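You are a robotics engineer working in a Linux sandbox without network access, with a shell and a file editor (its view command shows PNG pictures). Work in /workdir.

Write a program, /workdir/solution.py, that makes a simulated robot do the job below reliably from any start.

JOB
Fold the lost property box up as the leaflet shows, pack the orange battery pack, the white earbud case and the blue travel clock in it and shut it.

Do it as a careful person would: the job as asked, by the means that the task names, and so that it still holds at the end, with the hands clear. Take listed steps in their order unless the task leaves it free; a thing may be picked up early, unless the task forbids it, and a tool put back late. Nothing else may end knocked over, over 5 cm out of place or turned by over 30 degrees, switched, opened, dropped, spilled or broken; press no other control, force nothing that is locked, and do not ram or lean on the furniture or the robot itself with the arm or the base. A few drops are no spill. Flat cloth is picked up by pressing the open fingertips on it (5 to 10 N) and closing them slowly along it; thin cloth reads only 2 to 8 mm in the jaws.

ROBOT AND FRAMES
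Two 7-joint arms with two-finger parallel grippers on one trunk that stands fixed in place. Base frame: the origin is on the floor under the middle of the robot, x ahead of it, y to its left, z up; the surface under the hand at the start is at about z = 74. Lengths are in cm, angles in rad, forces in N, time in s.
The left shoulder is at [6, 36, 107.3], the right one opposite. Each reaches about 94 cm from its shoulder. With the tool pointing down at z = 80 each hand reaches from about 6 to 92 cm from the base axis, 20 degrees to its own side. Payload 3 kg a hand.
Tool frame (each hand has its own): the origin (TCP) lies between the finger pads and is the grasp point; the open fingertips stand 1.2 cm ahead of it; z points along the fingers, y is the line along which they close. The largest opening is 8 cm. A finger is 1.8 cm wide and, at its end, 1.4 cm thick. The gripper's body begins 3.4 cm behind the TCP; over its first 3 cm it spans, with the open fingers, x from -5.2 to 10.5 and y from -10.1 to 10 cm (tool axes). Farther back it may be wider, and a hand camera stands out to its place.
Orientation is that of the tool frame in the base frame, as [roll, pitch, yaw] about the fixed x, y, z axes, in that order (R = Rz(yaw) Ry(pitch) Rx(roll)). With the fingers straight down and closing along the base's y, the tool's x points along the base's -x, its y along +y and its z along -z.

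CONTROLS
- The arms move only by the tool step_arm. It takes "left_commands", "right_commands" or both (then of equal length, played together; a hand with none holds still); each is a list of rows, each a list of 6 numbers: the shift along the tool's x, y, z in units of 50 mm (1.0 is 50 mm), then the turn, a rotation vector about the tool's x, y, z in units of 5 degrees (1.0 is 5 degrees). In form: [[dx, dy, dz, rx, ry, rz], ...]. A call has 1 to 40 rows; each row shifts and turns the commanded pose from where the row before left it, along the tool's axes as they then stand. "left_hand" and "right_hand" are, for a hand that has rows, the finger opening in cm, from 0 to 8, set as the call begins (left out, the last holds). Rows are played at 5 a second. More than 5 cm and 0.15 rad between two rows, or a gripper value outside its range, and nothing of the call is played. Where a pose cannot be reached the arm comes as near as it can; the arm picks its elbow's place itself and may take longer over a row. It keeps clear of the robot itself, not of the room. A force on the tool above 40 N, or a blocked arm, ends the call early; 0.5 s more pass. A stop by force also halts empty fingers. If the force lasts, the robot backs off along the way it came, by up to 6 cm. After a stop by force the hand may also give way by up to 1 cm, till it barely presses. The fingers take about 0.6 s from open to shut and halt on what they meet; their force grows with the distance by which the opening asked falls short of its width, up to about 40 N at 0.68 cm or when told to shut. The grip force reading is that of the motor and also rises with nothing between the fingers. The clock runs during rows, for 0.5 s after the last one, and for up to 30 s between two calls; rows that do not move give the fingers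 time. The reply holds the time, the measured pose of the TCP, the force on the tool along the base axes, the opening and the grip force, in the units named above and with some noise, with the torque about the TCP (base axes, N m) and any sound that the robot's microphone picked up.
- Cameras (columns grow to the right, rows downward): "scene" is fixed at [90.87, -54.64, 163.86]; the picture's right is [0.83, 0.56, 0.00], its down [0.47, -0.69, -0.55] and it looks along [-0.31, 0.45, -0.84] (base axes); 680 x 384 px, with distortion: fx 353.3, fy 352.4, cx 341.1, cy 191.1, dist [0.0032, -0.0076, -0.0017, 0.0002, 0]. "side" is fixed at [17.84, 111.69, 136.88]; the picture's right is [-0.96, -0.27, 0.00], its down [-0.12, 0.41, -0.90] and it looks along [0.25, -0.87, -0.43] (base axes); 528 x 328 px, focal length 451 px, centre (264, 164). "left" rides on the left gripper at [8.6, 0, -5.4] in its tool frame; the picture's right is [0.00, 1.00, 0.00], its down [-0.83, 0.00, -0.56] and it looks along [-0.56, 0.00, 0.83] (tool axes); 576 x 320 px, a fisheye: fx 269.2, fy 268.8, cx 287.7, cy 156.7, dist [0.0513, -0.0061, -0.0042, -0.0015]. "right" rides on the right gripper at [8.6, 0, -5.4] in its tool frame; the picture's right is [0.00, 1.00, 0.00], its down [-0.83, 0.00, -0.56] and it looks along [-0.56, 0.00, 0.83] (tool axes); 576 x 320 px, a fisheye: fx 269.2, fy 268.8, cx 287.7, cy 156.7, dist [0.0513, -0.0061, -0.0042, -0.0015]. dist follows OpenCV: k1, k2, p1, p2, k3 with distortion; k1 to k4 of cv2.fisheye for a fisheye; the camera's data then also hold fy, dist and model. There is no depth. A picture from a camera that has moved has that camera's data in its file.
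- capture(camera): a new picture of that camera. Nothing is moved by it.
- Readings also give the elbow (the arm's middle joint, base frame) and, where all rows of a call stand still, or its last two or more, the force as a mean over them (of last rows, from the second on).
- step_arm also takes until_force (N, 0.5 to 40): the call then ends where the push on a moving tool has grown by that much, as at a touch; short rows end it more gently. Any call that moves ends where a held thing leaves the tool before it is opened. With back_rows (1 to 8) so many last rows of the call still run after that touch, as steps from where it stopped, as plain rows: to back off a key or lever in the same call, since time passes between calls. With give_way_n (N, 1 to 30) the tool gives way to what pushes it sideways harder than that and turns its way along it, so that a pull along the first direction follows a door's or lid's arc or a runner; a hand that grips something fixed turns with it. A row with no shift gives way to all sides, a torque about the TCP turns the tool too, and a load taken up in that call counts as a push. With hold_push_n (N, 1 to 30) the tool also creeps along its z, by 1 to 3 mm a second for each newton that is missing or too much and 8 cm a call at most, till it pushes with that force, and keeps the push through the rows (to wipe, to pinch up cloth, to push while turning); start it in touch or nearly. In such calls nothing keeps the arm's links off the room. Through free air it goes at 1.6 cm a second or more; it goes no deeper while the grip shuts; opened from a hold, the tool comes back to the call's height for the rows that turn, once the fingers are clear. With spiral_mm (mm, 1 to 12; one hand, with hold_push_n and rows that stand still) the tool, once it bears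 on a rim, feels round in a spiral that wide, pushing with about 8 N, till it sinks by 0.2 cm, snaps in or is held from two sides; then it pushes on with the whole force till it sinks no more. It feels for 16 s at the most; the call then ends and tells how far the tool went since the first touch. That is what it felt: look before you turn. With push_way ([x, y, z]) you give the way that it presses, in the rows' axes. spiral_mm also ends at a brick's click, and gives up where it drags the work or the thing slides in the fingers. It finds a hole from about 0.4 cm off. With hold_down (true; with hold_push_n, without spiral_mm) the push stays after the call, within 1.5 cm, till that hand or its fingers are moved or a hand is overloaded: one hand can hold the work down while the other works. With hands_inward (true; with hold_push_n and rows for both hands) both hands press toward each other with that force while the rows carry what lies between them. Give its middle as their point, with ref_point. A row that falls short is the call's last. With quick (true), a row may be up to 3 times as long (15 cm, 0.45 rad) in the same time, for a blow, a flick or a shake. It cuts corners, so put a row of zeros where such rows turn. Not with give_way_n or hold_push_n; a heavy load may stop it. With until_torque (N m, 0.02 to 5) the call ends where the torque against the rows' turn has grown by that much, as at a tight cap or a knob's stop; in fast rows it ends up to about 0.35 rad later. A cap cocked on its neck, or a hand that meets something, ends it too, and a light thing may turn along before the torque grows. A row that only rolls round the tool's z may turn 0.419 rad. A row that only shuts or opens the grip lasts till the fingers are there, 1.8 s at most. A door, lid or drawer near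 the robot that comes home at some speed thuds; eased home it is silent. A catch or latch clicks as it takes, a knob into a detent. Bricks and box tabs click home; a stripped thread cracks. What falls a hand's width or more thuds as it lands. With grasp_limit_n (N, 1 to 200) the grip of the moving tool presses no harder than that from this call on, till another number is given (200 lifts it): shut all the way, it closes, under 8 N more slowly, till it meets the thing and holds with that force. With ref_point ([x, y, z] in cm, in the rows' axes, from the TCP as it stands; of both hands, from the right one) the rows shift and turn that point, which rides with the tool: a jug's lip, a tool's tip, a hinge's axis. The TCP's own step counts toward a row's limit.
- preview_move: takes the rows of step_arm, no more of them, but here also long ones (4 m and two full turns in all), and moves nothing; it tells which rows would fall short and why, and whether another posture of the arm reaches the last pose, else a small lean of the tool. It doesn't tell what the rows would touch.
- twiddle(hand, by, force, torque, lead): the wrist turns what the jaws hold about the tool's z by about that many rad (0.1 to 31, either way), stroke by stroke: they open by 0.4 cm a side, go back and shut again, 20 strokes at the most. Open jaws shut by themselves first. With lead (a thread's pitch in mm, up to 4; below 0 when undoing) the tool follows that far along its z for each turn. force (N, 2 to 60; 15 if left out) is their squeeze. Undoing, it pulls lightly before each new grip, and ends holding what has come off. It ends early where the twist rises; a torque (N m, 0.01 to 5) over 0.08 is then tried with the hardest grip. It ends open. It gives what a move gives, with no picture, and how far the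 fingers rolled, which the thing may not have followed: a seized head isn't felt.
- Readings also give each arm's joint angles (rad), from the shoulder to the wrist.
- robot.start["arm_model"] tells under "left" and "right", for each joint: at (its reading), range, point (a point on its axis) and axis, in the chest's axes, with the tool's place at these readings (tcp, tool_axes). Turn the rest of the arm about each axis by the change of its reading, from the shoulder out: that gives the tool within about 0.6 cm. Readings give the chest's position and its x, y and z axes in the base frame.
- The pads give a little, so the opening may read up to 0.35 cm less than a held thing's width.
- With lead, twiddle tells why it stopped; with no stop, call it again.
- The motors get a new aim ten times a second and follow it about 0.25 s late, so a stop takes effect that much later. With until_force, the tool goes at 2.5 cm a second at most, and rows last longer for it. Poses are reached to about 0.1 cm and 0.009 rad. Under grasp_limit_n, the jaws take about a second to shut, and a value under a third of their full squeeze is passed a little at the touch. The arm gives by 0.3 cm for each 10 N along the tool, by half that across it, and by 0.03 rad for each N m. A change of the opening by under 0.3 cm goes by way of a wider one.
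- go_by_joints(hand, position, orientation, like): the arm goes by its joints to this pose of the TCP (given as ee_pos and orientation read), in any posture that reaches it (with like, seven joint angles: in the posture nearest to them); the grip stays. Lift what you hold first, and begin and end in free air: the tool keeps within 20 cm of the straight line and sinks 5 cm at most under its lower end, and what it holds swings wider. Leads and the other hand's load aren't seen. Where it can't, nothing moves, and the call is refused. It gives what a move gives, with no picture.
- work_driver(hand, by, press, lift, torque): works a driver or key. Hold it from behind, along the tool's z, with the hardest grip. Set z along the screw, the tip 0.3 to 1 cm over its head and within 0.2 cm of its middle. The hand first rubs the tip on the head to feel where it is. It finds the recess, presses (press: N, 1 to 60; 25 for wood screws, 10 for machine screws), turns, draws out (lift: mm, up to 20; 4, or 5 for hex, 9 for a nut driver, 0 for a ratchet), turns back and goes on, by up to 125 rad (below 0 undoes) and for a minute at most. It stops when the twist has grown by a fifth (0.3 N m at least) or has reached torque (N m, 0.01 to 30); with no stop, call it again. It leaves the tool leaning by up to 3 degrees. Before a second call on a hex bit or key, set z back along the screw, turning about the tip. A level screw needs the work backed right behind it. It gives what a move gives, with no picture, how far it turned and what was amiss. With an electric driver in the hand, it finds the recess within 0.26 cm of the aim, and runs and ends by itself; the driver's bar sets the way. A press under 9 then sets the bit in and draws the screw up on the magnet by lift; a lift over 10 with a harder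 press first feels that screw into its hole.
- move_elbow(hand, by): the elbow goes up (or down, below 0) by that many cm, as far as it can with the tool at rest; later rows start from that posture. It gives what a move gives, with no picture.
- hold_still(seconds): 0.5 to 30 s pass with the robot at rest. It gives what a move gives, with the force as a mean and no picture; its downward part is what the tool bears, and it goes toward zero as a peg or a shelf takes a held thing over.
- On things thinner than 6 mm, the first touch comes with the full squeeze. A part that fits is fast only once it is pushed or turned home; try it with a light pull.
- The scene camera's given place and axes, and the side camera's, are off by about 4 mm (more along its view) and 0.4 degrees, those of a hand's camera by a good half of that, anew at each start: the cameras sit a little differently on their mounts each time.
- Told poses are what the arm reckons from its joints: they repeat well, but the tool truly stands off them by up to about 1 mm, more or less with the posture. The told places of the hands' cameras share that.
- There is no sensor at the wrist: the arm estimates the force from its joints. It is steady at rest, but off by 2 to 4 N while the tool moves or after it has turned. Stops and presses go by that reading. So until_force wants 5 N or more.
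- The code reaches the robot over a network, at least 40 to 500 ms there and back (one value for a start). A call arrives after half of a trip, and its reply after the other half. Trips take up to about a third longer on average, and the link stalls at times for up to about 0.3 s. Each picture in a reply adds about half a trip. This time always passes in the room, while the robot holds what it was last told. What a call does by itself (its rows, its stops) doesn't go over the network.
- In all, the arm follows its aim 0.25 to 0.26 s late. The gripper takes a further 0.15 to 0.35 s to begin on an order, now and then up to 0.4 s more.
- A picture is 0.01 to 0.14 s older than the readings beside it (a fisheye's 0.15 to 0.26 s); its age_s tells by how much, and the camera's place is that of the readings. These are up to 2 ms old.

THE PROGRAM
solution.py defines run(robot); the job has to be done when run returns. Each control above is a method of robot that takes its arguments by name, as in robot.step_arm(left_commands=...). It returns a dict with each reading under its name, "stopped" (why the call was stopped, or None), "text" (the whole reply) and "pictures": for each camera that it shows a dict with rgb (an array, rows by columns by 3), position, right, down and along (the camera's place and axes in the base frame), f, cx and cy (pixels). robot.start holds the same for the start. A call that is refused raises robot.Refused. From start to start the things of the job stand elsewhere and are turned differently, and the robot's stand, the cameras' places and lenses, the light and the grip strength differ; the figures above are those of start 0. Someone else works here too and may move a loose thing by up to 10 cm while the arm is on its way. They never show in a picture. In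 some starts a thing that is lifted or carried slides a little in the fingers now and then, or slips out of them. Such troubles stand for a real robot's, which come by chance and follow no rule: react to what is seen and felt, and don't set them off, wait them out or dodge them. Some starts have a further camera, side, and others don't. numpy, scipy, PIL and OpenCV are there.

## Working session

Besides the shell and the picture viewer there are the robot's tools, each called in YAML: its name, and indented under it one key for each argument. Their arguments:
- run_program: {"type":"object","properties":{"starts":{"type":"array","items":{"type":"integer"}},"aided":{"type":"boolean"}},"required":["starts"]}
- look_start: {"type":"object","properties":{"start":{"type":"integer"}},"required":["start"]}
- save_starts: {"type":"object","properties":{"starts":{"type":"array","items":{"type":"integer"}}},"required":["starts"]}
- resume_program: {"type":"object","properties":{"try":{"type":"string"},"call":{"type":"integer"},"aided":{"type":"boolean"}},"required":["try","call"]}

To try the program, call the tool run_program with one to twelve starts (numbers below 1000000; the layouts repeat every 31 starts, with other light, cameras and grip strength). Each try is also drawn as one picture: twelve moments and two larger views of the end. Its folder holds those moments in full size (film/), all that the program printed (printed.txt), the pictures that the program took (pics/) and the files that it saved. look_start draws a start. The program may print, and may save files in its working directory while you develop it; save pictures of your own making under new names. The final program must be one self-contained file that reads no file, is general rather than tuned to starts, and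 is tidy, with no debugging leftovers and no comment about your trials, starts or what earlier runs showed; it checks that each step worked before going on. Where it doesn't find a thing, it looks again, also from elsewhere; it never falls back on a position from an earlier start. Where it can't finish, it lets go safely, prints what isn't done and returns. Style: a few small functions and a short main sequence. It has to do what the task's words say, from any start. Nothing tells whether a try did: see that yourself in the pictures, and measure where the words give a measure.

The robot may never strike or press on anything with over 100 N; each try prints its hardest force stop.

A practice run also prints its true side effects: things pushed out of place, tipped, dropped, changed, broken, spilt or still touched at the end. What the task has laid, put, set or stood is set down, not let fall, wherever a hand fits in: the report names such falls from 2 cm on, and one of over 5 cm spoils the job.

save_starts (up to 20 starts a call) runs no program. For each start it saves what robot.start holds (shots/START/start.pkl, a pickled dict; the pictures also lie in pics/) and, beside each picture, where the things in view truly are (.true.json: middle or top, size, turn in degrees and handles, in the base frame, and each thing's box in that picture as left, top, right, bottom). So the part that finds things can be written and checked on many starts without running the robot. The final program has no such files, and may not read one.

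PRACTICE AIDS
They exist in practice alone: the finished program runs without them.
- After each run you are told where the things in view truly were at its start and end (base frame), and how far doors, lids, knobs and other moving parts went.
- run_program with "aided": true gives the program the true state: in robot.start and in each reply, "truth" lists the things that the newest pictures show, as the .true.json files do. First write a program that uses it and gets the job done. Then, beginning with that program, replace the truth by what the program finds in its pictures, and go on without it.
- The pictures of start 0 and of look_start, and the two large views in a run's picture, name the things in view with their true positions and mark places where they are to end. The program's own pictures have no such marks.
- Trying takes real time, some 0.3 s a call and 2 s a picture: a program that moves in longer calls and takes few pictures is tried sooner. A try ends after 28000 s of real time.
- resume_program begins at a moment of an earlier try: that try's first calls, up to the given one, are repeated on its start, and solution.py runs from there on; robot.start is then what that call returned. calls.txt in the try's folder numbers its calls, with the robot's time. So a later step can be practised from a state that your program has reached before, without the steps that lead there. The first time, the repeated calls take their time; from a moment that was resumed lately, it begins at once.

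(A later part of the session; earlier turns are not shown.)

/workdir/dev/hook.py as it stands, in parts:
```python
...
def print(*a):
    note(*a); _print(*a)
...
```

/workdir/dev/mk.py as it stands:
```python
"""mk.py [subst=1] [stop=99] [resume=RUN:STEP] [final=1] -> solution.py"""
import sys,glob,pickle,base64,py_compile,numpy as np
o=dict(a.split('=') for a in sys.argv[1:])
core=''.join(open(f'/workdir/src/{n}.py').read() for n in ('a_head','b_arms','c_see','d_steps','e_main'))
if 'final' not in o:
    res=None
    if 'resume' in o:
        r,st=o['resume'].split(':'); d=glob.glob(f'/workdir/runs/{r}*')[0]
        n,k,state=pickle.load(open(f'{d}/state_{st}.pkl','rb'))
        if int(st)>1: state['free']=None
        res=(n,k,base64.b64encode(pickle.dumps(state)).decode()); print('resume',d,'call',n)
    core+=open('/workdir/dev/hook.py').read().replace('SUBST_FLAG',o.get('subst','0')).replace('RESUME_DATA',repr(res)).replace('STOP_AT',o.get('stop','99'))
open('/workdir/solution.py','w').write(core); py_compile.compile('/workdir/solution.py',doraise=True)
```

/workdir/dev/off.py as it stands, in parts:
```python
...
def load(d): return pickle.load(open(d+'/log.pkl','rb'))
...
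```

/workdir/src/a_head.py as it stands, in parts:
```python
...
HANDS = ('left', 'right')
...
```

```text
truly, at the start (base frame, cm): lost property box middle [69.6, 15.1, 74.1], turned -173.0 degrees; orange battery pack middle [76.6, -26.3, 75.0], turned -4.0 degrees; lost property box inside top [69.7, 15.0, 74.2], turned -173.0 degrees; white earbud case middle [73.4, -38.3, 75.1], turned -81.0 degrees; blue travel clock middle [63.2, 42.4, 74.9], turned -10.0 degrees; lost property box right lid wing middle [61.1, -8.2, 74.1], turned to 0.0 degrees (shut 90.0, open 0.0); lost property box lid flap middle [73.5, -16.7, 74.1], turned to 0.0 degrees (shut 90.0, open 0.0); lost property box right front ear middle [56.2, 24.7, 74.1], turned to -0.0 degrees (shut 90.0, open 0.0); lost property box right back ear middle [58.9, 2.7, 74.1], turned to 0.0 degrees (shut 90.0, open 0.0); lost property box lid middle [72.3, -6.5, 74.1], turned to 0.0 degrees (shut 90.0, open 0.0); lost property box wall top middle [68.0, 28.9, 74.1], turned to -0.0 degrees (shut 90.0, open 0.0); lost property box inner wall middle [67.6, 31.7, 74.1], turned to -0.0 degrees (shut 90.0, open 0.0); lost property box front wall middle [68.3, 26.1, 74.1], turned to -0.0 degrees (shut 90.0, open 0.0); lost property box right side middle [57.5, 13.6, 74.1], turned to 0.0 degrees (shut 90.0, open 0.0); lost property box back wall middle [71.0, 4.1, 74.1], turned to -0.0 degrees (shut 90.0, open 0.0); lost property box left front ear middle [80.4, 27.7, 74.1], turned to -0.0 degrees (shut 90.0, open 0.0)
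truly, at the end (base frame, cm): lost property box middle [58.7, 17.0, 74.1], turned -179.0 degrees; orange battery pack middle [58.8, 12.2, 75.2], turned 1.0 degrees; lost property box inside top [58.7, 16.9, 74.2], turned -179.0 degrees; white earbud case middle [63.1, 19.0, 75.3], turned 1.0 degrees; blue travel clock middle [54.0, 19.1, 75.1], turned 2.0 degrees; lost property box wall top middle [58.6, 25.2, 79.3], turned to 85.1 degrees (shut 90.0, open 0.0); lost property box back wall middle [58.8, 8.4, 76.7], turned to 87.7 degrees (shut 90.0, open 0.0); lost property box front wall middle [58.6, 25.5, 76.7], turned to 89.5 degrees (shut 90.0, open 0.0); lost property box lid flap middle [58.6, 24.6, 77.0], turned to 87.2 degrees (shut 90.0, open 0.0); lost property box inner wall middle [58.6, 25.0, 76.8], turned to 94.0 degrees (shut 90.0, open 0.0); lost property box left front ear middle [65.2, 25.3, 76.7], turned to 89.6 degrees (shut 90.0, open 0.0); lost property box left back ear middle [65.6, 8.8, 76.7], turned to 89.5 degrees (shut 90.0, open 0.0); lost property box right front ear middle [51.9, 25.1, 76.7], turned to 89.6 degrees (shut 90.0, open 0.0); lost property box right back ear middle [52.0, 8.7, 76.7], turned to 89.5 degrees (shut 90.0, open 0.0); lost property box lid middle [58.7, 16.4, 79.2], turned to 92.6 degrees (shut 90.0, open 0.0); lost property box left lid wing middle [67.8, 16.9, 77.2], turned to 94.2 degrees (shut 90.0, open 0.0)
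truly, parts that move: lost property box right lid wing turns from 90 (shut) to 0 (open) degrees: 0 at the start, 0 to 159.1 on the way, 93.1 at the end; lost property box lid flap turns from 90 (shut) to 0 (open) degrees: 0 at the start, -1.1 to 122.4 on the way, 87.2 at the end; lost property box right front ear turns from 90 (shut) to 0 (open) degrees: -0 at the start, -41.1 to 139.9 on the way, 89.6 at the end; lost property box right back ear turns from 90 (shut) to 0 (open) degrees: 0 at the start, -47.4 to 158.2 on the way, 89.5 at the end; lost property box lid turns from 90 (shut) to 0 (open) degrees: 0 at the start, -0.3 to 92.6 on the way, 92.6 at the end; lost property box wall top turns from 90 (shut) to 0 (open) degrees: -0 at the start, -0 to 99.3 on the way, 85.1 at the end; lost property box inner wall turns from 90 (shut) to 0 (open) degrees: -0 at the start, -0 to 106.3 on the way, 94 at the end; lost property box front wall turns from 90 (shut) to 0 (open) degrees: -0 at the start, -0 to 90.6 on the way, 89.5 at the end
The box is folded, packed and shut.

start 165: the program ran to its end; ended at 1127 s after 527 calls; force stops 0; side effects: none; picture: runs/062_start165/film.png
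truly, at the start (base frame, cm): lost property box middle [60.6, 15.7, 74.1], turned 172.0 degrees; orange battery pack middle [53.5, -36.9, 75.0], turned 149.0 degrees; lost property box inside top [60.6, 15.6, 74.2], turned 172.0 degrees; white earbud case middle [47.0, -24.8, 75.1], turned -121.0 degrees; blue travel clock middle [67.5, 42.2, 74.9], turned 166.0 degrees; lost property box lid flap middle [56.3, -16.1, 74.1], turned to 0.0 degrees (shut 90.0, open 0.0); lost property box lid middle [57.7, -5.9, 74.1], turned to 0.0 degrees (shut 90.0, open 0.0); lost property box right lid wing middle [46.4, -4.8, 74.1], turned to 0.0 degrees (shut 90.0, open 0.0); lost property box left lid wing middle [68.8, -7.8, 74.1], turned to 0.0 degrees (shut 90.0, open 0.0); lost property box inner wall middle [62.8, 32.2, 74.1], turned to -0.0 degrees (shut 90.0, open 0.0); lost property box wall top middle [62.4, 29.5, 74.1], turned to -0.0 degrees (shut 90.0, open 0.0); lost property box right front ear middle [50.0, 28.4, 74.1], turned to -0.0 degrees (shut 90.0, open 0.0); lost property box front wall middle [62.0, 26.7, 74.1], turned to -0.0 degrees (shut 90.0, open 0.0); lost property box back wall middle [59.1, 4.7, 74.1], turned to -0.0 degrees (shut 90.0, open 0.0); lost property box right back ear middle [47.0, 6.4, 74.1], turned to 0.0 degrees (shut 90.0, open 0.0); lost property box left back ear middle [71.2, 3.2, 74.1], turned to 0.0 degrees (shut 90.0, open 0.0)
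truly, at the end (base frame, cm): lost property box middle [53.9, 17.1, 74.1], turned -179.0 degrees; orange battery pack middle [54.0, 12.0, 75.2], turned -179.0 degrees; lost property box inside top [53.9, 17.0, 74.2], turned -179.0 degrees; white earbud case middle [58.4, 19.0, 75.3], turned -179.0 degrees; blue travel clock middle [49.2, 18.9, 75.1], turned -179.0 degrees; lost property box wall top middle [53.7, 25.4, 79.3], turned to 86.2 degrees (shut 90.0, open 0.0); lost property box lid flap middle [53.7, 24.7, 77.1], turned to 87.6 degrees (shut 90.0, open 0.0); lost property box back wall middle [54.0, 8.6, 76.7], turned to 87.7 degrees (shut 90.0, open 0.0); lost property box front wall middle [53.7, 25.6, 76.7], turned to 89.5 degrees (shut 90.0, open 0.0); lost property box inner wall middle [53.7, 25.1, 76.8], turned to 93.0 degrees (shut 90.0, open 0.0); lost property box left front ear middle [60.4, 25.5, 76.7], turned to 89.6 degrees (shut 90.0, open 0.0); lost property box left back ear middle [60.8, 9.0, 76.7], turned to 89.5 degrees (shut 90.0, open 0.0); lost property box right front ear middle [47.1, 25.3, 76.7], turned to 89.6 degrees (shut 90.0, open 0.0); lost property box right back ear middle [47.1, 8.8, 76.7], turned to 89.5 degrees (shut 90.0, open 0.0); lost property box lid middle [53.9, 16.6, 79.3], turned to 92.2 degrees (shut 90.0, open 0.0); lost property box left lid wing middle [63.0, 17.1, 77.3], turned to 93.7 degrees (shut 90.0, open 0.0)
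truly, parts that move: lost property box lid flap turns from 90 (shut) to 0 (open) degrees: 0 at the start, -0.9 to 119.6 on the way, 87.6 at the end; lost property box lid turns from 90 (shut) to 0 (open) degrees: 0 at the start, -0.4 to 92.2 on the way, 92.2 at the end; lost property box right lid wing turns from 90 (shut) to 0 (open) degrees: 0 at the start, 0 to 156.6 on the way, 91.5 at the end; lost property box left lid wing turns from 90 (shut) to 0 (open) degrees: 0 at the start, -0.1 to 160.2 on the way, 93.7 at the end; lost property box inner wall turns from 90 (shut) to 0 (open) degrees: -0 at the start, -0 to 106.8 on the way, 93 at the end; lost property box wall top turns from 90 (shut) to 0 (open) degrees: -0 at the start, -0 to 99.4 on the way, 86.2 at the end; lost property box right front ear turns from 90 (shut) to 0 (open) degrees: -0 at the start, -32.7 to 140.8 on the way, 89.6 at the end; lost property box front wall turns from 90 (shut) to 0 (open) degrees: -0 at the start, -0 to 90.6 on the way, 89.5 at the end
moving the white earbud case aside: stopped in row 17 (right hand): the held thing left the tool; the commanded pose is now the measured one
pack the white earbud case: stopped in row 9 (right hand): the held thing left the tool; the commanded pose is now the measured one
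The box is folded, packed and shut.

start 166: the program ran to its end; ended at 1109 s after 477 calls; force stops 0; side effects: none; picture: runs/062_start166/film.png
truly, at the start (base frame, cm): lost property box middle [61.5, 15.2, 74.1], turned 171.0 degrees; orange battery pack middle [52.9, -29.4, 75.0], turned 49.0 degrees; lost property box inside top [61.5, 15.1, 74.2], turned 171.0 degrees; white earbud case middle [73.0, -27.3, 75.1], turned 166.0 degrees; blue travel clock middle [66.1, 40.4, 74.9], turned 88.0 degrees; lost property box lid flap middle [56.5, -16.5, 74.1], turned to 0.0 degrees (shut 90.0, open 0.0); lost property box right lid wing middle [46.9, -4.9, 74.1], turned to 0.0 degrees (shut 90.0, open 0.0); lost property box lid middle [58.1, -6.3, 74.1], turned to 0.0 degrees (shut 90.0, open 0.0); lost property box left lid wing middle [69.2, -8.4, 74.1], turned to 0.0 degrees (shut 90.0, open 0.0); lost property box front wall middle [63.2, 26.1, 74.1], turned to -0.0 degrees (shut 90.0, open 0.0); lost property box wall top middle [63.7, 28.9, 74.1], turned to -0.0 degrees (shut 90.0, open 0.0); lost property box inner wall middle [64.1, 31.7, 74.1], turned to -0.0 degrees (shut 90.0, open 0.0); lost property box right front ear middle [51.2, 28.1, 74.1], turned to -0.0 degrees (shut 90.0, open 0.0); lost property box back wall middle [59.8, 4.3, 74.1], turned to -0.0 degrees (shut 90.0, open 0.0); lost property box right back ear middle [47.8, 6.3, 74.1], turned to 0.0 degrees (shut 90.0, open 0.0); lost property box right side middle [49.4, 17.1, 74.1], turned to 0.0 degrees (shut 90.0, open 0.0)
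truly, at the end (base frame, cm): lost property box middle [58.6, 17.1, 74.1], turned -179.0 degrees; orange battery pack middle [58.8, 12.2, 75.2], turned 1.0 degrees; lost property box inside top [58.6, 17.0, 74.2], turned -179.0 degrees; white earbud case middle [63.2, 18.9, 75.3], turned -179.0 degrees; blue travel clock middle [53.9, 18.9, 75.1], turned 90.0 degrees; lost property box wall top middle [58.5, 25.3, 79.3], turned to 86.4 degrees (shut 90.0, open 0.0); lost property box back wall middle [58.8, 8.5, 76.7], turned to 87.7 degrees (shut 90.0, open 0.0); lost property box front wall middle [58.5, 25.6, 76.7], turned to 89.5 degrees (shut 90.0, open 0.0); lost property box lid flap middle [58.5, 24.7, 77.0], turned to 87.2 degrees (shut 90.0, open 0.0); lost property box inner wall middle [58.5, 25.0, 76.8], turned to 92.8 degrees (shut 90.0, open 0.0); lost property box left front ear middle [65.1, 25.4, 76.7], turned to 89.6 degrees (shut 90.0, open 0.0); lost property box left back ear middle [65.6, 9.0, 76.7], turned to 89.5 degrees (shut 90.0, open 0.0); lost property box right back ear middle [51.9, 8.7, 76.7], turned to 89.5 degrees (shut 90.0, open 0.0); lost property box right front ear middle [51.8, 25.2, 76.7], turned to 89.6 degrees (shut 90.0, open 0.0); lost property box lid middle [58.6, 16.5, 79.2], turned to 92.7 degrees (shut 90.0, open 0.0); lost property box left lid wing middle [67.7, 17.0, 77.2], turned to 94.5 degrees (shut 90.0, open 0.0)
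truly, parts that move: lost property box lid flap turns from 90 (shut) to 0 (open) degrees: 0 at the start, 0 to 120.1 on the way, 87.2 at the end; lost property box right lid wing turns from 90 (shut) to 0 (open) degrees: 0 at the start, 0 to 159.2 on the way, 93.2 at the end; lost property box lid turns from 90 (shut) to 0 (open) degrees: 0 at the start, -2.4 to 92.7 on the way, 92.7 at the end; lost property box left lid wing turns from 90 (shut) to 0 (open) degrees: 0 at the start, -0.1 to 161.5 on the way, 94.5 at the end; lost property box front wall turns from 90 (shut) to 0 (open) degrees: -0 at the start, -0 to 90.6 on the way, 89.5 at the end; lost property box wall top turns from 90 (shut) to 0 (open) degrees: -0 at the start, -0 to 99 on the way, 86.4 at the end; lost property box inner wall turns from 90 (shut) to 0 (open) degrees: -0 at the start, -0 to 105.9 on the way, 92.8 at the end; lost property box right front ear turns from 90 (shut) to 0 (open) degrees: -0 at the start, -40.7 to 141 on the way, 89.6 at the end
The box is folded, packed and shut.

start 168: the program ran to its end; ended at 1186 s after 507 calls; force stops 1, the hardest at 51 N; side effects: none; picture: runs/062_start168/film.png
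truly, at the start (base frame, cm): lost property box middle [64.3, 13.1, 74.1], turned 162.0 degrees; orange battery pack middle [60.2, -30.5, 75.0], turned -68.0 degrees; lost property box inside top [64.3, 13.0, 74.2], turned 162.0 degrees; white earbud case middle [73.8, -31.9, 75.1], turned -146.0 degrees; blue travel clock middle [52.0, 36.0, 74.9], turned -6.0 degrees; lost property box right front ear middle [56.3, 27.5, 74.1], turned to -0.0 degrees (shut 90.0, open 0.0); lost property box right side middle [52.7, 16.9, 74.1], turned to 0.0 degrees (shut 90.0, open 0.0); lost property box front wall middle [67.8, 23.6, 74.1], turned to -0.0 degrees (shut 90.0, open 0.0); lost property box wall top middle [68.7, 26.3, 74.1], turned to -0.0 degrees (shut 90.0, open 0.0); lost property box inner wall middle [69.6, 28.9, 74.1], turned to -0.0 degrees (shut 90.0, open 0.0); lost property box lid flap middle [54.2, -17.3, 74.1], turned to 0.0 degrees (shut 90.0, open 0.0); lost property box right back ear middle [49.3, 6.5, 74.1], turned to 0.0 degrees (shut 90.0, open 0.0); lost property box left lid wing middle [68.1, -11.5, 74.1], turned to 0.0 degrees (shut 90.0, open 0.0); lost property box lid middle [57.4, -7.6, 74.1], turned to 0.0 degrees (shut 90.0, open 0.0); lost property box back wall middle [60.8, 2.6, 74.1], turned to -0.0 degrees (shut 90.0, open 0.0); lost property box left front ear middle [79.4, 19.8, 74.1], turned to -0.0 degrees (shut 90.0, open 0.0)
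truly, at the end (base frame, cm): lost property box middle [59.1, 17.0, 74.1], turned -180.0 degrees; orange battery pack middle [58.9, 12.1, 75.2], turned 0.0 degrees; lost property box inside top [59.1, 16.9, 74.2], turned -180.0 degrees; white earbud case middle [63.4, 18.5, 75.3], turned -179.0 degrees; blue travel clock middle [54.4, 18.7, 75.1], turned 0.0 degrees; lost property box wall top middle [59.0, 25.3, 79.3], turned to 83.6 degrees (shut 90.0, open 0.0); lost property box lid flap middle [59.0, 24.6, 77.1], turned to 87.7 degrees (shut 90.0, open 0.0); lost property box front wall middle [59.0, 25.5, 76.7], turned to 89.5 degrees (shut 90.0, open 0.0); lost property box back wall middle [59.1, 8.4, 76.7], turned to 87.7 degrees (shut 90.0, open 0.0); lost property box inner wall middle [59.0, 25.0, 76.8], turned to 95.6 degrees (shut 90.0, open 0.0); lost property box left front ear middle [65.7, 25.3, 76.7], turned to 89.6 degrees (shut 90.0, open 0.0); lost property box left back ear middle [65.9, 8.8, 76.7], turned to 89.9 degrees (shut 90.0, open 0.0); lost property box right front ear middle [52.3, 25.2, 76.7], turned to 89.6 degrees (shut 90.0, open 0.0); lost property box right back ear middle [52.2, 8.8, 76.7], turned to 90.1 degrees (shut 90.0, open 0.0); lost property box lid middle [59.1, 16.4, 79.3], turned to 92.1 degrees (shut 90.0, open 0.0); lost property box left lid wing middle [68.1, 16.9, 77.3], turned to 95.2 degrees (shut 90.0, open 0.0)
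truly, parts that move: lost property box right front ear turns from 90 (shut) to 0 (open) degrees: -0 at the start, -49.1 to 141.4 on the way, 89.6 at the end; lost property box right side turns from 90 (shut) to 0 (open) degrees: 0 at the start, 0 to 156.1 on the way, 89.2 at the end; lost property box front wall turns from 90 (shut) to 0 (open) degrees: -0 at the start, -0 to 90.6 on the way, 89.5 at the end; lost property box wall top turns from 90 (shut) to 0 (open) degrees: -0 at the start, -0.1 to 99.5 on the way, 83.6 at the end; lost property box inner wall turns from 90 (shut) to 0 (open) degrees: -0 at the start, -0 to 109.8 on the way, 95.6 at the end; lost property box lid flap turns from 90 (shut) to 0 (open) degrees: 0 at the start, -0.1 to 122.9 on the way, 87.7 at the end; lost property box right back ear turns from 90 (shut) to 0 (open) degrees: 0 at the start, -53.7 to 160.8 on the way, 90.1 at the end; lost property box left lid wing turns from 90 (shut) to 0 (open) degrees: 0 at the start, -0.1 to 162 on the way, 95.2 at the end
fold the far side up: the right hand fell short by 0.9 cm
while backing off: stopped in row 1 (left hand): the force on the tool passed its limit at 51 N (the readings are from after the stop); the commanded pose is now the measured one
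The box is folded, packed and shut.

start 170: the program ran to its end; ended at 1115 s after 503 calls; force stops 1, the hardest at 42 N; side effects: none; picture: runs/062_start170/film.png
truly, at the start (base frame, cm): lost property box middle [63.1, 5.4, 74.1], turned -157.0 degrees; orange battery pack middle [61.6, -45.8, 75.0], turned 65.0 degrees; lost property box inside top [63.2, 5.3, 74.2], turned -157.0 degrees; white earbud case middle [52.2, -35.2, 75.1], turned 31.0 degrees; blue travel clock middle [83.5, 31.8, 74.9], turned -176.0 degrees; lost property box inner wall middle [56.6, 20.8, 74.1], turned to -0.0 degrees (shut 90.0, open 0.0); lost property box wall top middle [57.7, 18.2, 74.1], turned to -0.0 degrees (shut 90.0, open 0.0); lost property box front wall middle [58.8, 15.6, 74.1], turned to -0.0 degrees (shut 90.0, open 0.0); lost property box left front ear middle [70.0, 20.4, 74.1], turned to -0.0 degrees (shut 90.0, open 0.0); lost property box right lid wing middle [61.2, -19.4, 74.1], turned to 0.0 degrees (shut 90.0, open 0.0); lost property box right back ear middle [56.1, -9.4, 74.1], turned to 0.0 degrees (shut 90.0, open 0.0); lost property box right front ear middle [47.6, 11.0, 74.1], turned to -0.0 degrees (shut 90.0, open 0.0); lost property box left side middle [74.4, 10.1, 74.1], turned to 0.0 degrees (shut 90.0, open 0.0); lost property box right side middle [51.8, 0.7, 74.1], turned to 0.0 degrees (shut 90.0, open 0.0); lost property box lid middle [71.5, -14.7, 74.1], turned to 0.0 degrees (shut 90.0, open 0.0); lost property box back wall middle [67.4, -4.8, 74.1], turned to -0.0 degrees (shut 90.0, open 0.0)
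truly, at the end (base frame, cm): lost property box middle [59.2, 16.9, 74.1], turned -179.0 degrees; orange battery pack middle [59.4, 11.8, 75.2], turned 3.0 degrees; lost property box inside top [59.2, 16.8, 74.2], turned -179.0 degrees; white earbud case middle [63.7, 18.7, 75.3], turned 2.0 degrees; blue travel clock middle [54.5, 18.5, 75.1], turned -175.0 degrees; lost property box wall top middle [59.0, 25.2, 79.3], turned to 85.6 degrees (shut 90.0, open 0.0); lost property box back wall middle [59.4, 8.3, 76.7], turned to 87.7 degrees (shut 90.0, open 0.0); lost property box front wall middle [59.0, 25.4, 76.7], turned to 89.5 degrees (shut 90.0, open 0.0); lost property box lid flap middle [59.0, 24.5, 77.1], turned to 87.5 degrees (shut 90.0, open 0.0); lost property box inner wall middle [59.0, 24.9, 76.8], turned to 93.6 degrees (shut 90.0, open 0.0); lost property box left front ear middle [65.7, 25.3, 76.7], turned to 89.6 degrees (shut 90.0, open 0.0); lost property box left back ear middle [66.2, 8.8, 76.7], turned to 89.5 degrees (shut 90.0, open 0.0); lost property box right back ear middle [52.6, 8.5, 76.7], turned to 89.5 degrees (shut 90.0, open 0.0); lost property box right front ear middle [52.3, 25.0, 76.7], turned to 89.6 degrees (shut 90.0, open 0.0); lost property box lid middle [59.2, 16.3, 79.3], turned to 92.4 degrees (shut 90.0, open 0.0); lost property box left lid wing middle [68.3, 16.9, 77.2], turned to 94.3 degrees (shut 90.0, open 0.0)
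truly, parts that move: lost property box inner wall turns from 90 (shut) to 0 (open) degrees: -0 at the start, -0 to 106.8 on the way, 93.6 at the end; lost property box wall top turns from 90 (shut) to 0 (open) degrees: -0 at the start, -0 to 99.5 on the way, 85.6 at the end; lost property box front wall turns from 90 (shut) to 0 (open) degrees: -0 at the start, -0 to 90.6 on the way, 89.5 at the end; lost property box left front ear turns from 90 (shut) to 0 (open) degrees: -0 at the start, -44.8 to 140.6 on the way, 89.6 at the end; lost property box right lid wing turns from 90 (shut) to 0 (open) degrees: 0 at the start, 0 to 157.9 on the way, 92.4 at the end; lost property box right back ear turns from 90 (shut) to 0 (open) degrees: 0 at the start, -39.8 to 157.8 on the way, 89.5 at the end; lost property box right front ear turns from 90 (shut) to 0 (open) degrees: -0 at the start, -30.1 to 140.1 on the way, 89.6 at the end; lost property box left side turns from 90 (shut) to 0 (open) degrees: 0 at the start, -0.1 to 154 on the way, 90.1 at the end
moving the white earbud case aside: the white earbud case is not gripped where it was seen
pressing the tabs home: stopped in row 34 (left hand): the force on the tool passed its limit at 42 N (the readings are from after the stop); the commanded pose is now the measured one
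The box is folded, packed and shut.
```

View /workdir/runs/062_start156/film.png

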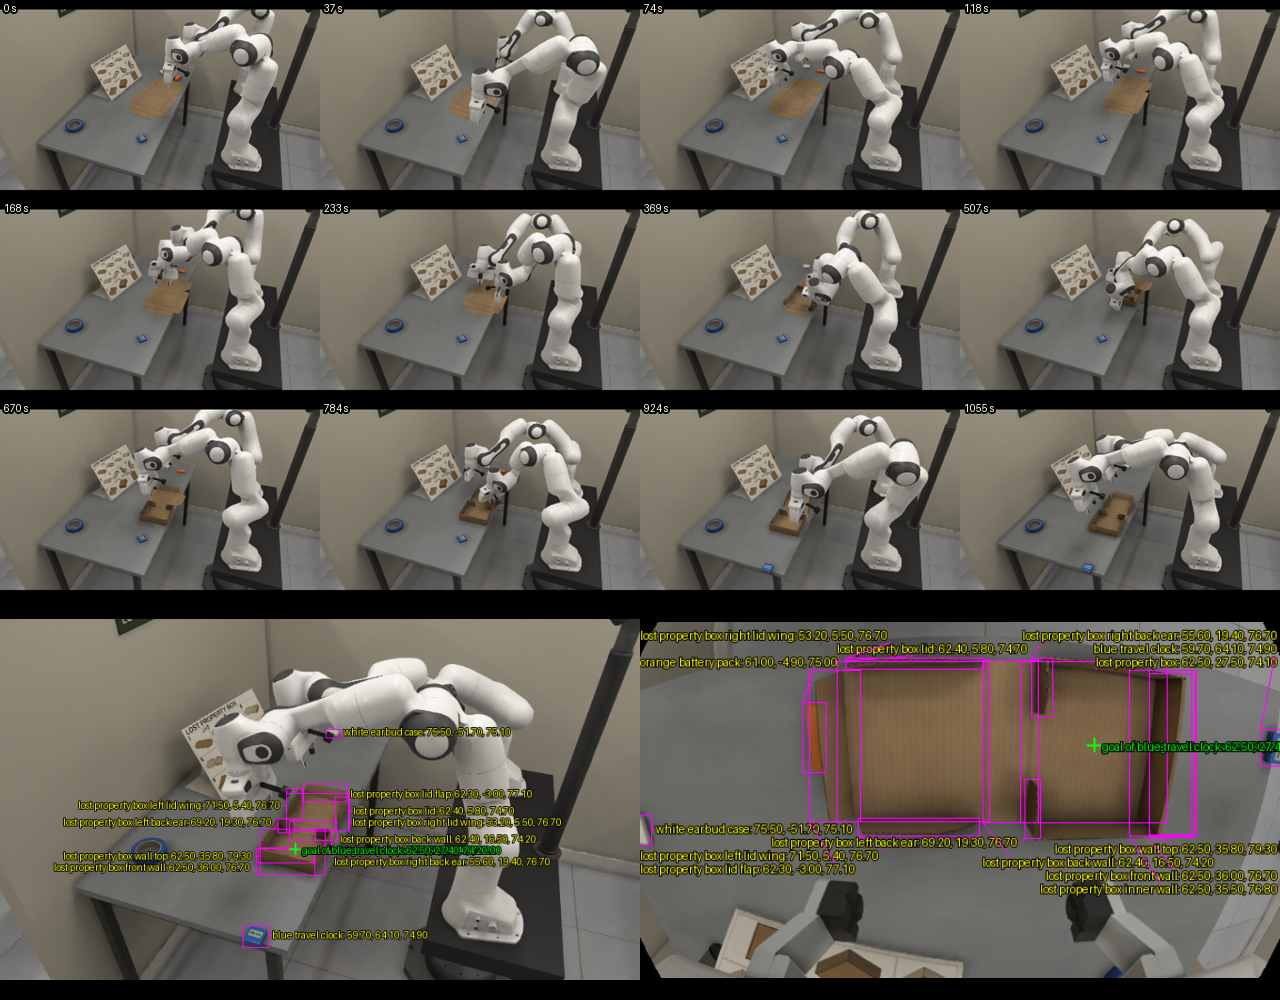

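```bash
cd /workdir; sed -n '372,525p' runs/062_start156/calls.txt | awk '{printf "%s:%s:%s  ", $1,$2,substr($4,1,4)}'; echo; ls runs/062_start156/pics | grep png | tail -32 | tr '\n' ' '; cat dev/lg.py; cat dev/hook.py
```

```text
372:790.0:step  373:791.0:hold  374:791.1:capt  375:792.2:hold  376:792.3:capt  377:796.3:step  378:798.8:step  379:800.1:step  380:802.3:step  381:804.5:step  382:806.4:step  383:808.0:step  384:809.3:step  385:812.5:step  386:813.5:hold  387:813.5:capt  388:814.6:hold  389:814.7:capt  390:818.4:step  391:819.1:step  392:822.1:step  393:823.1:hold  394:823.1:capt  395:825.8:step  396:829.1:step  397:831.3:step  398:832.6:step  399:836.9:step  400:838.8:step  401:840.5:step  402:841.7:step  403:843.2:step  404:845.0:step  405:845.8:step  406:846.5:step  407:849.5:step  408:850.5:hold  409:850.6:capt  410:851.7:hold  411:851.7:capt  412:855.0:step  413:855.7:step  414:857.5:step  415:858.5:hold  416:858.6:capt  417:859.4:step  418:861.0:step  419:862.0:hold  420:862.1:capt  421:864.7:step  422:868.3:step  423:869.1:step  424:875.4:step  425:876.8:step  426:881.5:step  427:882.9:step  428:885.2:step  429:887.6:step  430:889.4:step  431:890.7:step  432:893.7:step  433:894.7:hold  434:894.8:capt  435:895.9:hold  436:895.9:capt  437:899.3:step  438:900.0:step  439:902.0:step  440:903.0:hold  441:903.1:capt  442:905.7:step  443:909.1:step  444:915.4:step  445:916.8:step  446:921.1:step  447:924.3:step  448:925.7:step  449:928.5:step  450:930.4:step  451:932.1:step  452:933.9:step  453:935.6:step  454:936.4:step  455:938.0:step  456:939.5:step  457:940.2:step  458:941.0:step  459:943.4:step  460:944.4:hold  461:944.5:capt  462:945.5:hold  463:945.6:capt  464:947.7:go_b  465:950.1:step  466:950.9:step  467:953.1:step  468:954.1:hold  469:954.2:capt  470:956.8:step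  471:960.1:step  472:966.5:step  473:967.8:step  474:972.2:step  475:975.3:step  476:976.7:step  477:979.4:step  478:981.6:step  479:983.3:step  480:985.3:step  481:987.0:step  482:987.8:step  483:989.4:step  484:991.2:step  485:991.9:step  486:992.6:step  487:994.8:step  488:995.9:hold  489:995.9:capt  490:997.0:hold  491:997.0:capt  492:999.5:step  493:1000.3:step  494:1002.4:step  495:1003.5:hold  496:1003.5:capt  497:1006.1:step  498:1009.8:step  499:1010.5:step  500:1016.9:step  501:1018.2:step  502:1022.6:step  503:1025.8:step  504:1027.1:step  505:1030.2:step  506:1032.2:step  507:1033.9:step  508:1035.7:step  509:1037.2:step  510:1038.0:step  511:1039.5:step  512:1041.1:step  513:1041.8:step  514:1042.6:step  515:1044.7:step  516:1045.8:hold  517:1045.8:capt  518:1046.9:hold  519:1047.0:capt  520:1048.7:step  521:1050.4:step  522:1051.1:step  523:1052.7:step  524:1054.2:step  525:1054.9:step  
313_left.png 315_right.png 328_left.png 330_right.png 349_left.png 351_right.png 370_left.png 372_right.png 388_left.png 390_right.png 408_left.png 410_right.png 426_left.png 428_right.png 439_left.png 441_right.png 446_right.png 462_left.png 464_right.png 469_right.png 473_right.png 488_left.png 490_right.png 495_right.png 516_left.png 518_right.png 524_right.png 545_left.png 547_right.png 552_right.png 574_left.png 576_right.png """lg.py RUN FROM TO: tool poses in the box frame, forces, true angles"""
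exec(open('/workdir/dev/off.py').read())
d=sorted(glob.glob(f'runs/{sys.argv[1]}*'))[0]; L,S=load(d); a,b=int(sys.argv[2]),int(sys.argv[3]); T={}; last={}
def short(n): return ''.join(w[0] for w in n.split()).upper() if ' ' in n else n
for n,tag,name,args,r in L:
    T.update({x['name']:x for x in r.get('truth') or []})
    if not a<=n<=b or 'left_ee_pos' not in r or name=='capture': continue
    s={'truth':T}
    if 'lost property box' in T: box=tbox(s); A=tangles(s)
    else: x=[q for q in S if q['n']<=n and q['box']][-1]; box=Frame(*x['box']); A={}
    ch={k:v for k,v in A.items() if abs(v-last.get(k,-99))>1}; last.update(ch)
    out=f"{n} {tag.split('/')[-1][:14]}"
    for h in HANDS:
        if h+'_commands' in args or name!='step_arm':
            R=Rotation.from_euler('xyz',r[h+'_orientation']).as_matrix(); p=(vec(*r[h+'_ee_pos'])+R[:,2]*1.2-box.origin)@box.axes
            out+=f" {h[0]}{p.round(2)} F{(vec(*r[h+'_wrist_force'])@box.axes).round().astype(int)} w={r[h+'_gripper_width']}"
    print(out,*[f'{short(k)}={v:.0f}' for k,v in ch.items()],f'B={box.origin[:2]},{wrap(box.course):.0f}' if ch else '', (r['stopped'] or '')[:40])


# ======================= development hook =======================
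import pickle, traceback, base64, time, atexit
np.set_printoptions(precision=2, suppress=True, linewidth=200)
SUBST = SUBST_FLAG
RESUME = RESUME_DATA
_print = print
DETAIL = []
def note(*a): DETAIL.append(' '.join(map(str, a)))
def print(*a):
    note(*a); _print(*a)
LOG, SHOTS, TRUTH, COUNT = [], [], {}, [RESUME[0] if RESUME else 0]
_call, _take, _look, _measure, _locate, _packed = Arms.call, Job.take, Job.look, Job.measure, locate, is_packed
def where():
    skip = ('call', 'hcall', 'play', 'go', 'both', 'grip', 'press', '<lambda>', '<module>', 'where', 'achieve', 'run', 'hrun', 'htake', 'hlook', 'take', 'wait', '<listcomp>', 'hlocate', 'take_both')
    return '/'.join(f.name for f in traceback.extract_stack() if 'solution' in f.filename and f.name not in skip)
def hcall(self, name, **a):
    COUNT[0] += 1
    r = _call(self, name, **a)
    LOG.append((COUNT[0], where(), name, a, {k: v for k, v in r.items() if k not in ('pictures', 'text')}))
    TRUTH.update({x['name']: x for x in r.get('truth') or []})
    extra = [l for l in r['text'].split('\n') if l and not l.startswith(('time', 'left_', 'right_', 'chest', 'left joints allow', 'right joints allow')) and 'stops so far' not in l and 'as much as was asked' not in l]
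    if extra and name != 'capture':
        (note if 'left the tool' in extra[0] or extra == ['heard: click, click'] else print)(f'  !![{COUNT[0]}] {where()}:', ' | '.join(extra)[:150])
    return r
Arms.call = hcall
def htake(self, hand):
    TRUTH_BEFORE = None
    v = _take(self, hand)
    SHOTS.append(dict(n=COUNT[0], tag=where(), hand=hand, picture=v.data, tool=self.arms.pose(hand), opening=self.arms.width(hand), offset=self.offsets[hand].copy(),
                      truth=dict(TRUTH), angles=dict(self.angles), trusted=list(self.trusted), edge=self.edge, box=self.box and (self.box.origin, self.box.course)))
    return v
Job.take = htake
def true_box():
    b = TRUTH.get('lost property box')
    return b and Frame(b['centre'], b['yaw'] - 90)
def true_angles(box):
    near, far = ('right', 'left')[::box.mirror]
    out = {}
    for name in PANELS:
        t = TRUTH.get('lost property box ' + name.replace('near', near).replace('far', far).replace('flap', 'lid flap').replace('wing', 'lid wing'))
        if t: out[name] = t['now']
    return out
def short(n): return ''.join(w[0] for w in n.split()).upper() if ' ' in n else n
LASTA = {}
def hlook(self, middle=-5):
    _look(self, middle)
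    t = true_box()
    if t:
        A = true_angles(t); ch = {n: a for n, a in A.items() if abs(a - LASTA.get(n, 0)) > 2}; LASTA.update(ch)
        d = (self.box.origin - t.origin) @ t.axes
        note(f'[{COUNT[0]}] {where()} box={t.origin[:2]},{wrap(t.course):.0f} err={d[:2]},{wrap(self.box.course - t.course):.1f}', *[f'{short(n)}={a:.0f}' for n, a in ch.items()])
        if SUBST and not self.box.near(t, 0.3, 1.5): self.box = t
        if SUBST: self.angles.update(A)
    else:
        note(f'[{COUNT[0]}] {where()} box={self.box.origin[:2]},{wrap(self.box.course):.1f}')
Job.look = hlook
def hmeasure(self, ranges):
    _measure(self, ranges)
    t = true_box(); A = true_angles(t) if t else {}
    note('   ', *[f'{n}: {self.angles[n]}' + (f' ({A[n]:.0f})' if n in A else '') for n in ranges],
         *([np.array([sticking_out(v, self.box, self.angles) for v in self.views]) * 100] if self.angles.get('lid', 0) > 50 else []))
Job.measure = hmeasure
def hlocate(job, name):
    hand = _locate(job, name); t = TRUTH.get(name); f = job.things[name]
    note(f'[{COUNT[0]}] {name[:5]} at {f.origin[:2]},{f.course:.0f}', *([f"err={f.origin[:2] - t['centre'][:2]},{wrap(f.course - t['yaw'], 0, 90):.0f}"] if t else []))
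    return hand
locate = hlocate
def hpacked(job, name):
    got = _packed(job, name); t = TRUTH.get(name)
    if t:
        p = (vec(*t['centre']) - job.box.origin) @ job.box.axes; true = bool(np.all(abs(p[:2]) < 8) and p[2] < 4)
        note(f'   {name[:5]} packed: seen {got} true {true} {p}')
        if SUBST: return true
    return got
is_packed = hpacked
_run = run
def run(robot):
    global STEPS
    def wrapped(n, step):
        def hrun(job):
            if RESUME and n < RESUME[1]: return
            if RESUME and n == RESUME[1]:
                job.__dict__.update(pickle.loads(base64.b64decode(RESUME[2])))
                job.box = Frame(*job.box); job.things = {k: Frame(*v) for k, v in job.things.items()}
            state = {k: v for k, v in job.__dict__.items() if k not in ('arms', 'views')}
            if job.box:
                state.update(box=(job.box.origin, job.box.course), things={k: (v.origin, v.course) for k, v in job.things.items()})
                pickle.dump((COUNT[0], n, state), open(f'state_{n}.pkl', 'wb'))
            if n >= STOP_AT: raise SystemExit
            step(job)
            if n == 0: note('edge', job.edge, 'box', job.box.origin[:2], round(job.box.course), {k[:5]: v.origin[:2] for k, v in job.things.items()})
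        return hrun
    STEPS = [(what, wrapped(n, step)) for n, (what, step) in enumerate(STEPS)]
    if 'left_ee_pos' not in robot.start:
        robot.start = robot.hold_still(seconds=0.5); COUNT[0] += 1
    TRUTH.update({x['name']: x for x in robot.start.get('truth') or []})
    try:
        _run(robot)
    except SystemExit:
        pass
    finally:
        pickle.dump((LOG, SHOTS), open('log.pkl', 'wb'))
        open('detail.txt', 'w').write('\n'.join(DETAIL) + '\n')
```

```bash
cd /workdir; python3 - <<'E'
import cv2,numpy as np
d='runs/062_start156/pics/'
names=['441_right','446_right','464_right','469_right','473_right','490_right','495_right','518_right','524_right','547_right','552_right','576_right']
ims=[]
for n in names:
    im=cv2.imread(d+n+'.png'); im=cv2.resize(im,(432,240)); cv2.putText(im,n,(5,15),0,0.5,(0,255,255),1); ims.append(im)
cv2.imwrite('tmp/a.png',np.vstack([np.hstack(ims[i:i+3]) for i in range(0,12,3)]))
E
```

```text
(no output)
```

View /workdir/tmp/a.png

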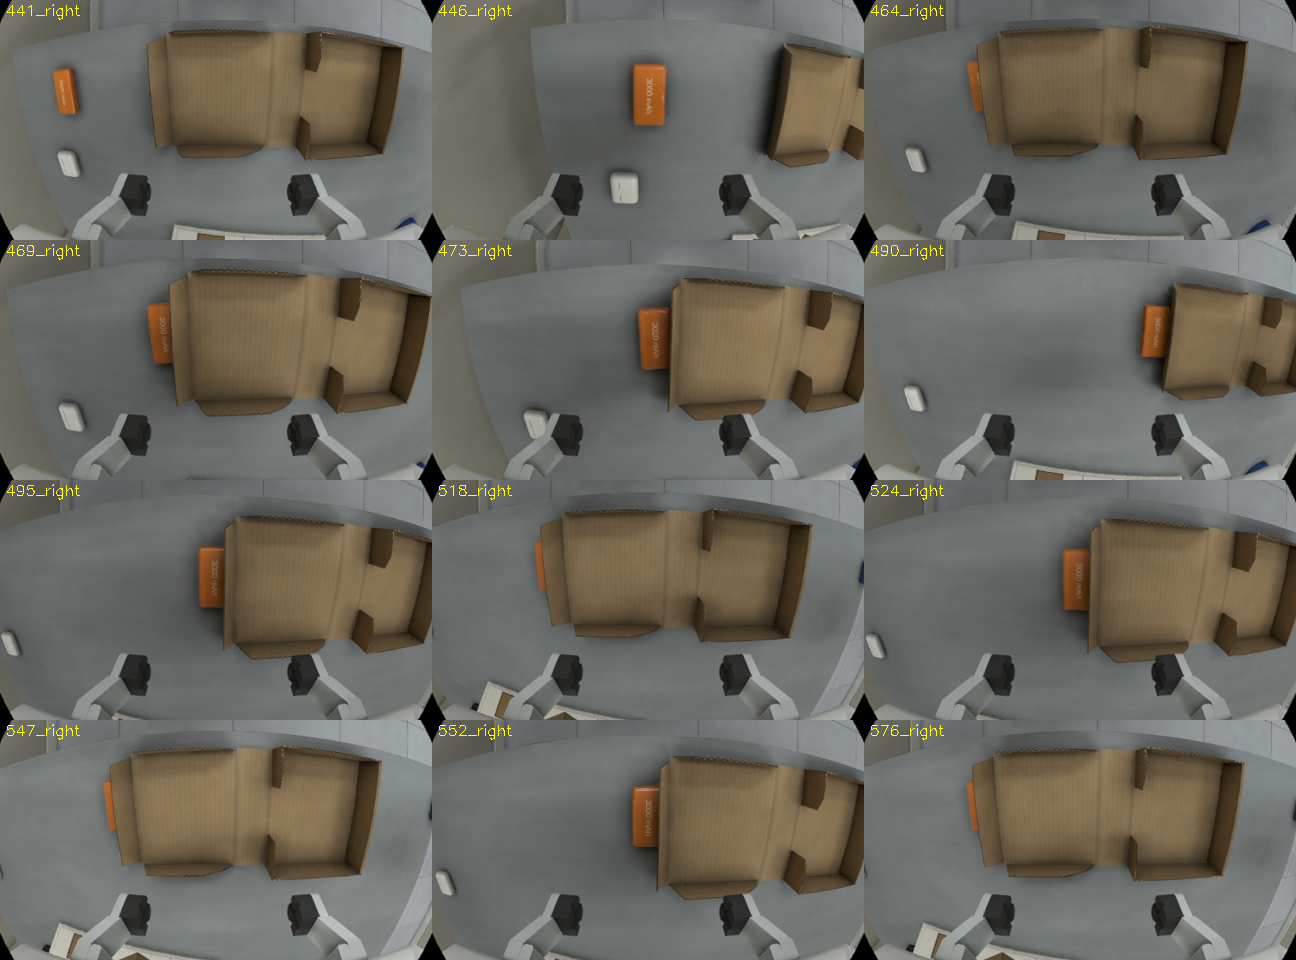

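```bash
cd /workdir
f(){ awk -v a=$2 -v b=$3 '$2>=a && $2<=b {printf "%s:%s:%s ", $1,$2,substr($4,1,1)}' runs/$1/calls.txt; echo; }; echo 168; f 062_start168 150 290; echo 157; f 062_start157 520 690; ls runs/062_start157/film runs/062_start168/film | tr '\n' ' '; ls -d runs/05[2-9]* | tr '\n' ' '
```

```text
168
69:150.8:s 70:154.0:s 71:155.3:s 72:157.3:s 73:159.3:s 74:160.6:h 75:160.9:c 76:162.3:h 77:162.6:c 78:167.4:s 79:170.0:s 80:172.8:s 81:174.2:s 82:176.2:s 83:178.2:s 84:179.4:h 85:179.7:c 86:181.2:h 87:181.4:c 88:182.6:s 89:184.3:s 90:185.5:h 91:185.8:c 92:187.3:h 93:187.6:c 94:188.7:s 95:191.3:s 96:192.6:h 97:192.8:c 98:194.3:h 99:194.6:c 100:195.7:s 101:198.1:s 102:199.4:h 103:199.7:c 104:201.1:h 105:201.4:c 106:202.8:s 107:206.2:s 108:207.5:h 109:207.8:c 110:209.2:h 111:209.5:c 112:213.5:s 113:220.1:s 114:223.1:s 115:224.9:s 116:226.5:s 117:235.4:s 118:239.2:h 119:246.4:s 120:249.0:s 121:250.8:s 122:252.9:s 123:259.1:s 124:260.4:h 125:260.7:c 126:262.2:h 127:262.4:c 128:269.3:s 129:272.1:s 130:273.9:s 131:275.4:s 132:280.4:s 133:283.2:s 134:285.8:s 
157
248:523.8:s 249:530.3:h 250:532.7:s 251:534.6:s 252:536.4:s 253:537.6:s 254:540.0:s 255:541.0:h 256:541.1:c 257:542.2:h 258:542.2:c 259:544.8:g 260:547.4:s 261:553.2:s 262:554.7:s 263:556.7:s 264:559.7:s 265:562.1:s 266:563.6:s 267:565.0:s 268:568.8:s 269:569.8:h 270:569.9:c 271:571.0:h 272:571.0:c 273:573.7:s 274:575.3:s 275:577.4:s 276:583.4:s 277:585.7:s 278:587.1:s 279:589.4:s 280:591.8:s 281:593.6:s 282:594.9:s 283:596.9:s 284:598.5:s 285:600.0:s 286:600.8:s 287:604.1:s 288:605.2:h 289:605.2:c 290:606.4:h 291:606.4:c 292:609.8:s 293:611.3:s 294:613.5:s 295:619.5:s 296:621.6:s 297:623.0:s 298:625.2:s 299:633.7:s 300:634.9:s 301:639.5:h 302:648.0:s 303:651.2:s 304:653.1:s 305:654.7:s 306:656.1:s 307:659.5:s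 308:660.5:h 309:660.5:c 310:661.7:h 311:661.7:c 312:663.7:g 313:667.4:s 314:669.0:s 315:671.2:s 316:673.6:s 317:675.0:s 318:677.4:s 319:682.5:s 320:688.1:h 
runs/062_start157/film: 00_0s.png 01_39s.png 02_83s.png 03_126s.png 04_184s.png 05_258s.png 06_396s.png 07_547s.png 08_721s.png 09_846s.png 10_991s.png 11_1115s.png  runs/062_start168/film: 00_0s.png 01_41s.png 02_77s.png 03_143s.png 04_201s.png 05_286s.png 06_399s.png 07_554s.png 08_728s.png 09_906s.png 10_1059s.png 11_1186s.png runs/052_start105 runs/052_start111 runs/052_start118 runs/052_start96 runs/053_start124 runs/053_start125 runs/053_start128 runs/053_start129 runs/053_start130 runs/053_start131 runs/054_start130 runs/055_start130 runs/056_start130 runs/057_start130 runs/058_start130 runs/059_start130 
```

```bash
cd /workdir; cat runs/053_start125/printed.txt | cut -c1-150; f(){ awk -v a=$2 -v b=$3 '$2>=a && $2<=b {printf "%s:%s:%s ", $1,$2,substr($4,1,1)}' runs/$1/calls.txt; echo; }; f 062_start168 280 345; cat > tmp/t30.py <<'E'
exec(open('/workdir/dev/off.py').read())
for d in sorted(glob.glob('runs/04[6-9]*')+glob.glob('runs/05[0-2]*')):
    try: L,S=load(d)
    except Exception as e: continue
    out=[]
    for n,tag,name,args,r in L:
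        if tag.endswith('scoop') and name=='step_arm':
            h=[h for h in HANDS if h+'_commands' in args][0]
            if len(args[h+'_commands'])==8 and h+'_hand' not in args and r[h+'_grasp_force']>15:
                out.append(f"{'B' if 'back_wall' in tag else 'F'}{n}{np.round(r[h+'_wrist_force']).astype(int)}")
    if out: print(d[5:],*out)
E
python3 tmp/t30.py | tail -24
```

```text
The box is folded, packed and shut.
132:280.4:s 133:283.2:s 134:285.8:s 135:291.6:h 136:295.4:s 137:298.0:s 138:300.0:s 139:301.6:s 140:307.5:s 141:308.8:h 142:309.1:c 143:310.5:h 144:310.8:c 145:313.0:g 146:317.1:s 147:320.3:s 148:322.1:s 149:323.7:s 150:327.2:s 151:329.6:s 152:332.2:s 153:338.0:h 154:341.8:s 155:343.9:s 
048_start78 F237[1 0 2] F239[0 0 5] B291[ 0 -1  0] B293[0 1 2]
048_start79 F245[1 0 4] F247[ 0 -1  7] B302[-1 -1  0] B304[-2  3  3]
048_start81 F229[ 2  0 -2] F231[-2  0  0] B284[-2 -1  2] B286[-1  2  1]
048_start82 F240[ 2 11  3] F242[0 6 6] B293[-1 -2 -2] B295[-1  2  0]
048_start83 F229[-4 -4  5] B281[3 1 0] B283[0 3 0]
048_start84 F213[-1 -2  1] F215[-3 -3  9] B268[ 0 -1 -1] B270[-1 -1 -1]
051_start85 F201[1 4 2] F203[0 3 6] B261[ 0  0 -1] B263[-2  0  1]
051_start86 F217[-1  0 -2] F219[-3  0  0] B279[ 2 -1 -2] B281[-1  1  0]
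051_start89 F212[ 7  1 -1] F214[ 4 -1  2] B266[1 1 1] B268[1 0 0]
051_start90 F195[0 0 2] F197[-3 -1  5] B253[ 1  0 -1] B255[1 1 2]
051_start91 F218[0 0 1] F220[-4 -4 10] B273[ 1 -1 -1] B275[-1  0  2]
051_start92 F215[ 1  0 -3] F217[0 0 1] B269[-1 -3  2] B271[-3 -1  2]
052_start105 F200[ 1  3 -1] F202[0 5 0] B259[1 1 1] B261[2 0 0]
052_start111 F191[-1  1  1] F193[-3 -2  3] B251[-1 -1  2] B253[ 0 -1  2]
052_start118 F201[-2  2 -2] F203[-2 -1 -1] B255[ 0 -1 -2] B257[ 1 -1 -1]
052_start96 F204[ 1 -2 -2] F206[ 0 -2  0] B259[ 2  1 -1] B261[0 2 0]
```

```bash
cd /workdir; f(){ awk -v a=$2 -v b=$3 '$2>=a && $2<=b {printf "%s:%s:%s ", $1,$2,substr($4,1,1)}' runs/$1/calls.txt; echo; }; f 062_start168 341 440; cat dev/x.py; ls runs/062_start168/pics | grep png | sed -n '20,40p' | tr '\n' ' '; ls runs/062_start157/pics | grep png | sed -n '36,52p' | tr '\n' ' '
```

```text
154:341.8:s 155:343.9:s 156:345.9:s 157:346.9:s 158:348.1:s 159:350.1:s 160:351.9:s 161:352.8:s 162:356.2:s 163:357.5:h 164:357.8:c 165:359.2:h 166:359.5:c 167:364.5:s 168:369.1:s 169:370.6:s 170:372.8:s 171:374.6:s 172:379.0:s 173:384.8:h 174:388.1:s 175:389.8:s 176:392.2:s 177:394.0:s 178:395.6:s 179:399.3:s 180:400.5:h 181:400.8:c 182:402.3:h 183:402.6:c 184:407.4:s 185:412.0:s 186:413.6:s 187:415.7:s 188:417.5:s 189:421.9:s 190:427.7:h 191:431.1:s 192:432.8:s 193:435.0:s 194:436.8:s 195:438.4:s 
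"""x.py FILE: solution.py = core + hook helpers + experiment body (defines body(job))"""
import sys,subprocess
subprocess.run(['python3','/workdir/dev/mk.py']+sys.argv[2:],check=True)
s=open('/workdir/solution.py').read()
s+='''
def state(job, tag=''):
    t = true_box(); A = true_angles(t); ch = {n: a for n, a in A.items() if abs(a - LASTA.get(n, -99)) > 0.9}; LASTA.update(ch)
    r = job.arms.readings; h = (job.arms.last_moved or ['left'])[0]
    p, R = job.arms.pose(h)
    print(tag, (p + R[:, 2] * 1.2 - t.origin) @ t.axes, 'F', np.round(r[h + '_wrist_force']), r[h + '_gripper_width'], r[h + '_grasp_force'], *[f'{short(n)}={a:.0f}' for n, a in ch.items()])
'''+open(sys.argv[1]).read()+'''
def run(robot):
    robot.start = robot.hold_still(seconds=0.5)
    TRUTH.update({x['name']: x for x in robot.start.get('truth') or []})
    job = Job(robot); job.box = true_box() or Frame((59.1, 17), 91); job.angles = true_angles(job.box)
    try:
        body(job)
    except (Trouble, Unfinished) as e:
        print("FAILED", e)
    finally:
        pickle.dump((LOG, SHOTS), open('log.pkl', 'wb'))
        open('detail.txt', 'w').write('\\n'.join(DETAIL) + '\\n')
'''
open('/workdir/solution.py','w').write(s)
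111_right.png 115_left.png 117_right.png 122_left.png 124_right.png 128_left.png 130_right.png 135_left.png 137_right.png 155_left.png 157_right.png 175_left.png 177_right.png 200_left.png 202_right.png 219_left.png 221_right.png 237_left.png 240_right.png 256_left.png 258_right.png 216_left.png 218_right.png 235_left.png 237_right.png 254_left.png 256_right.png 299_left.png 301_right.png 314_left.png 316_right.png 334_left.png 336_right.png 356_left.png 358_right.png 377_left.png 379_right.png 395_left.png 
```

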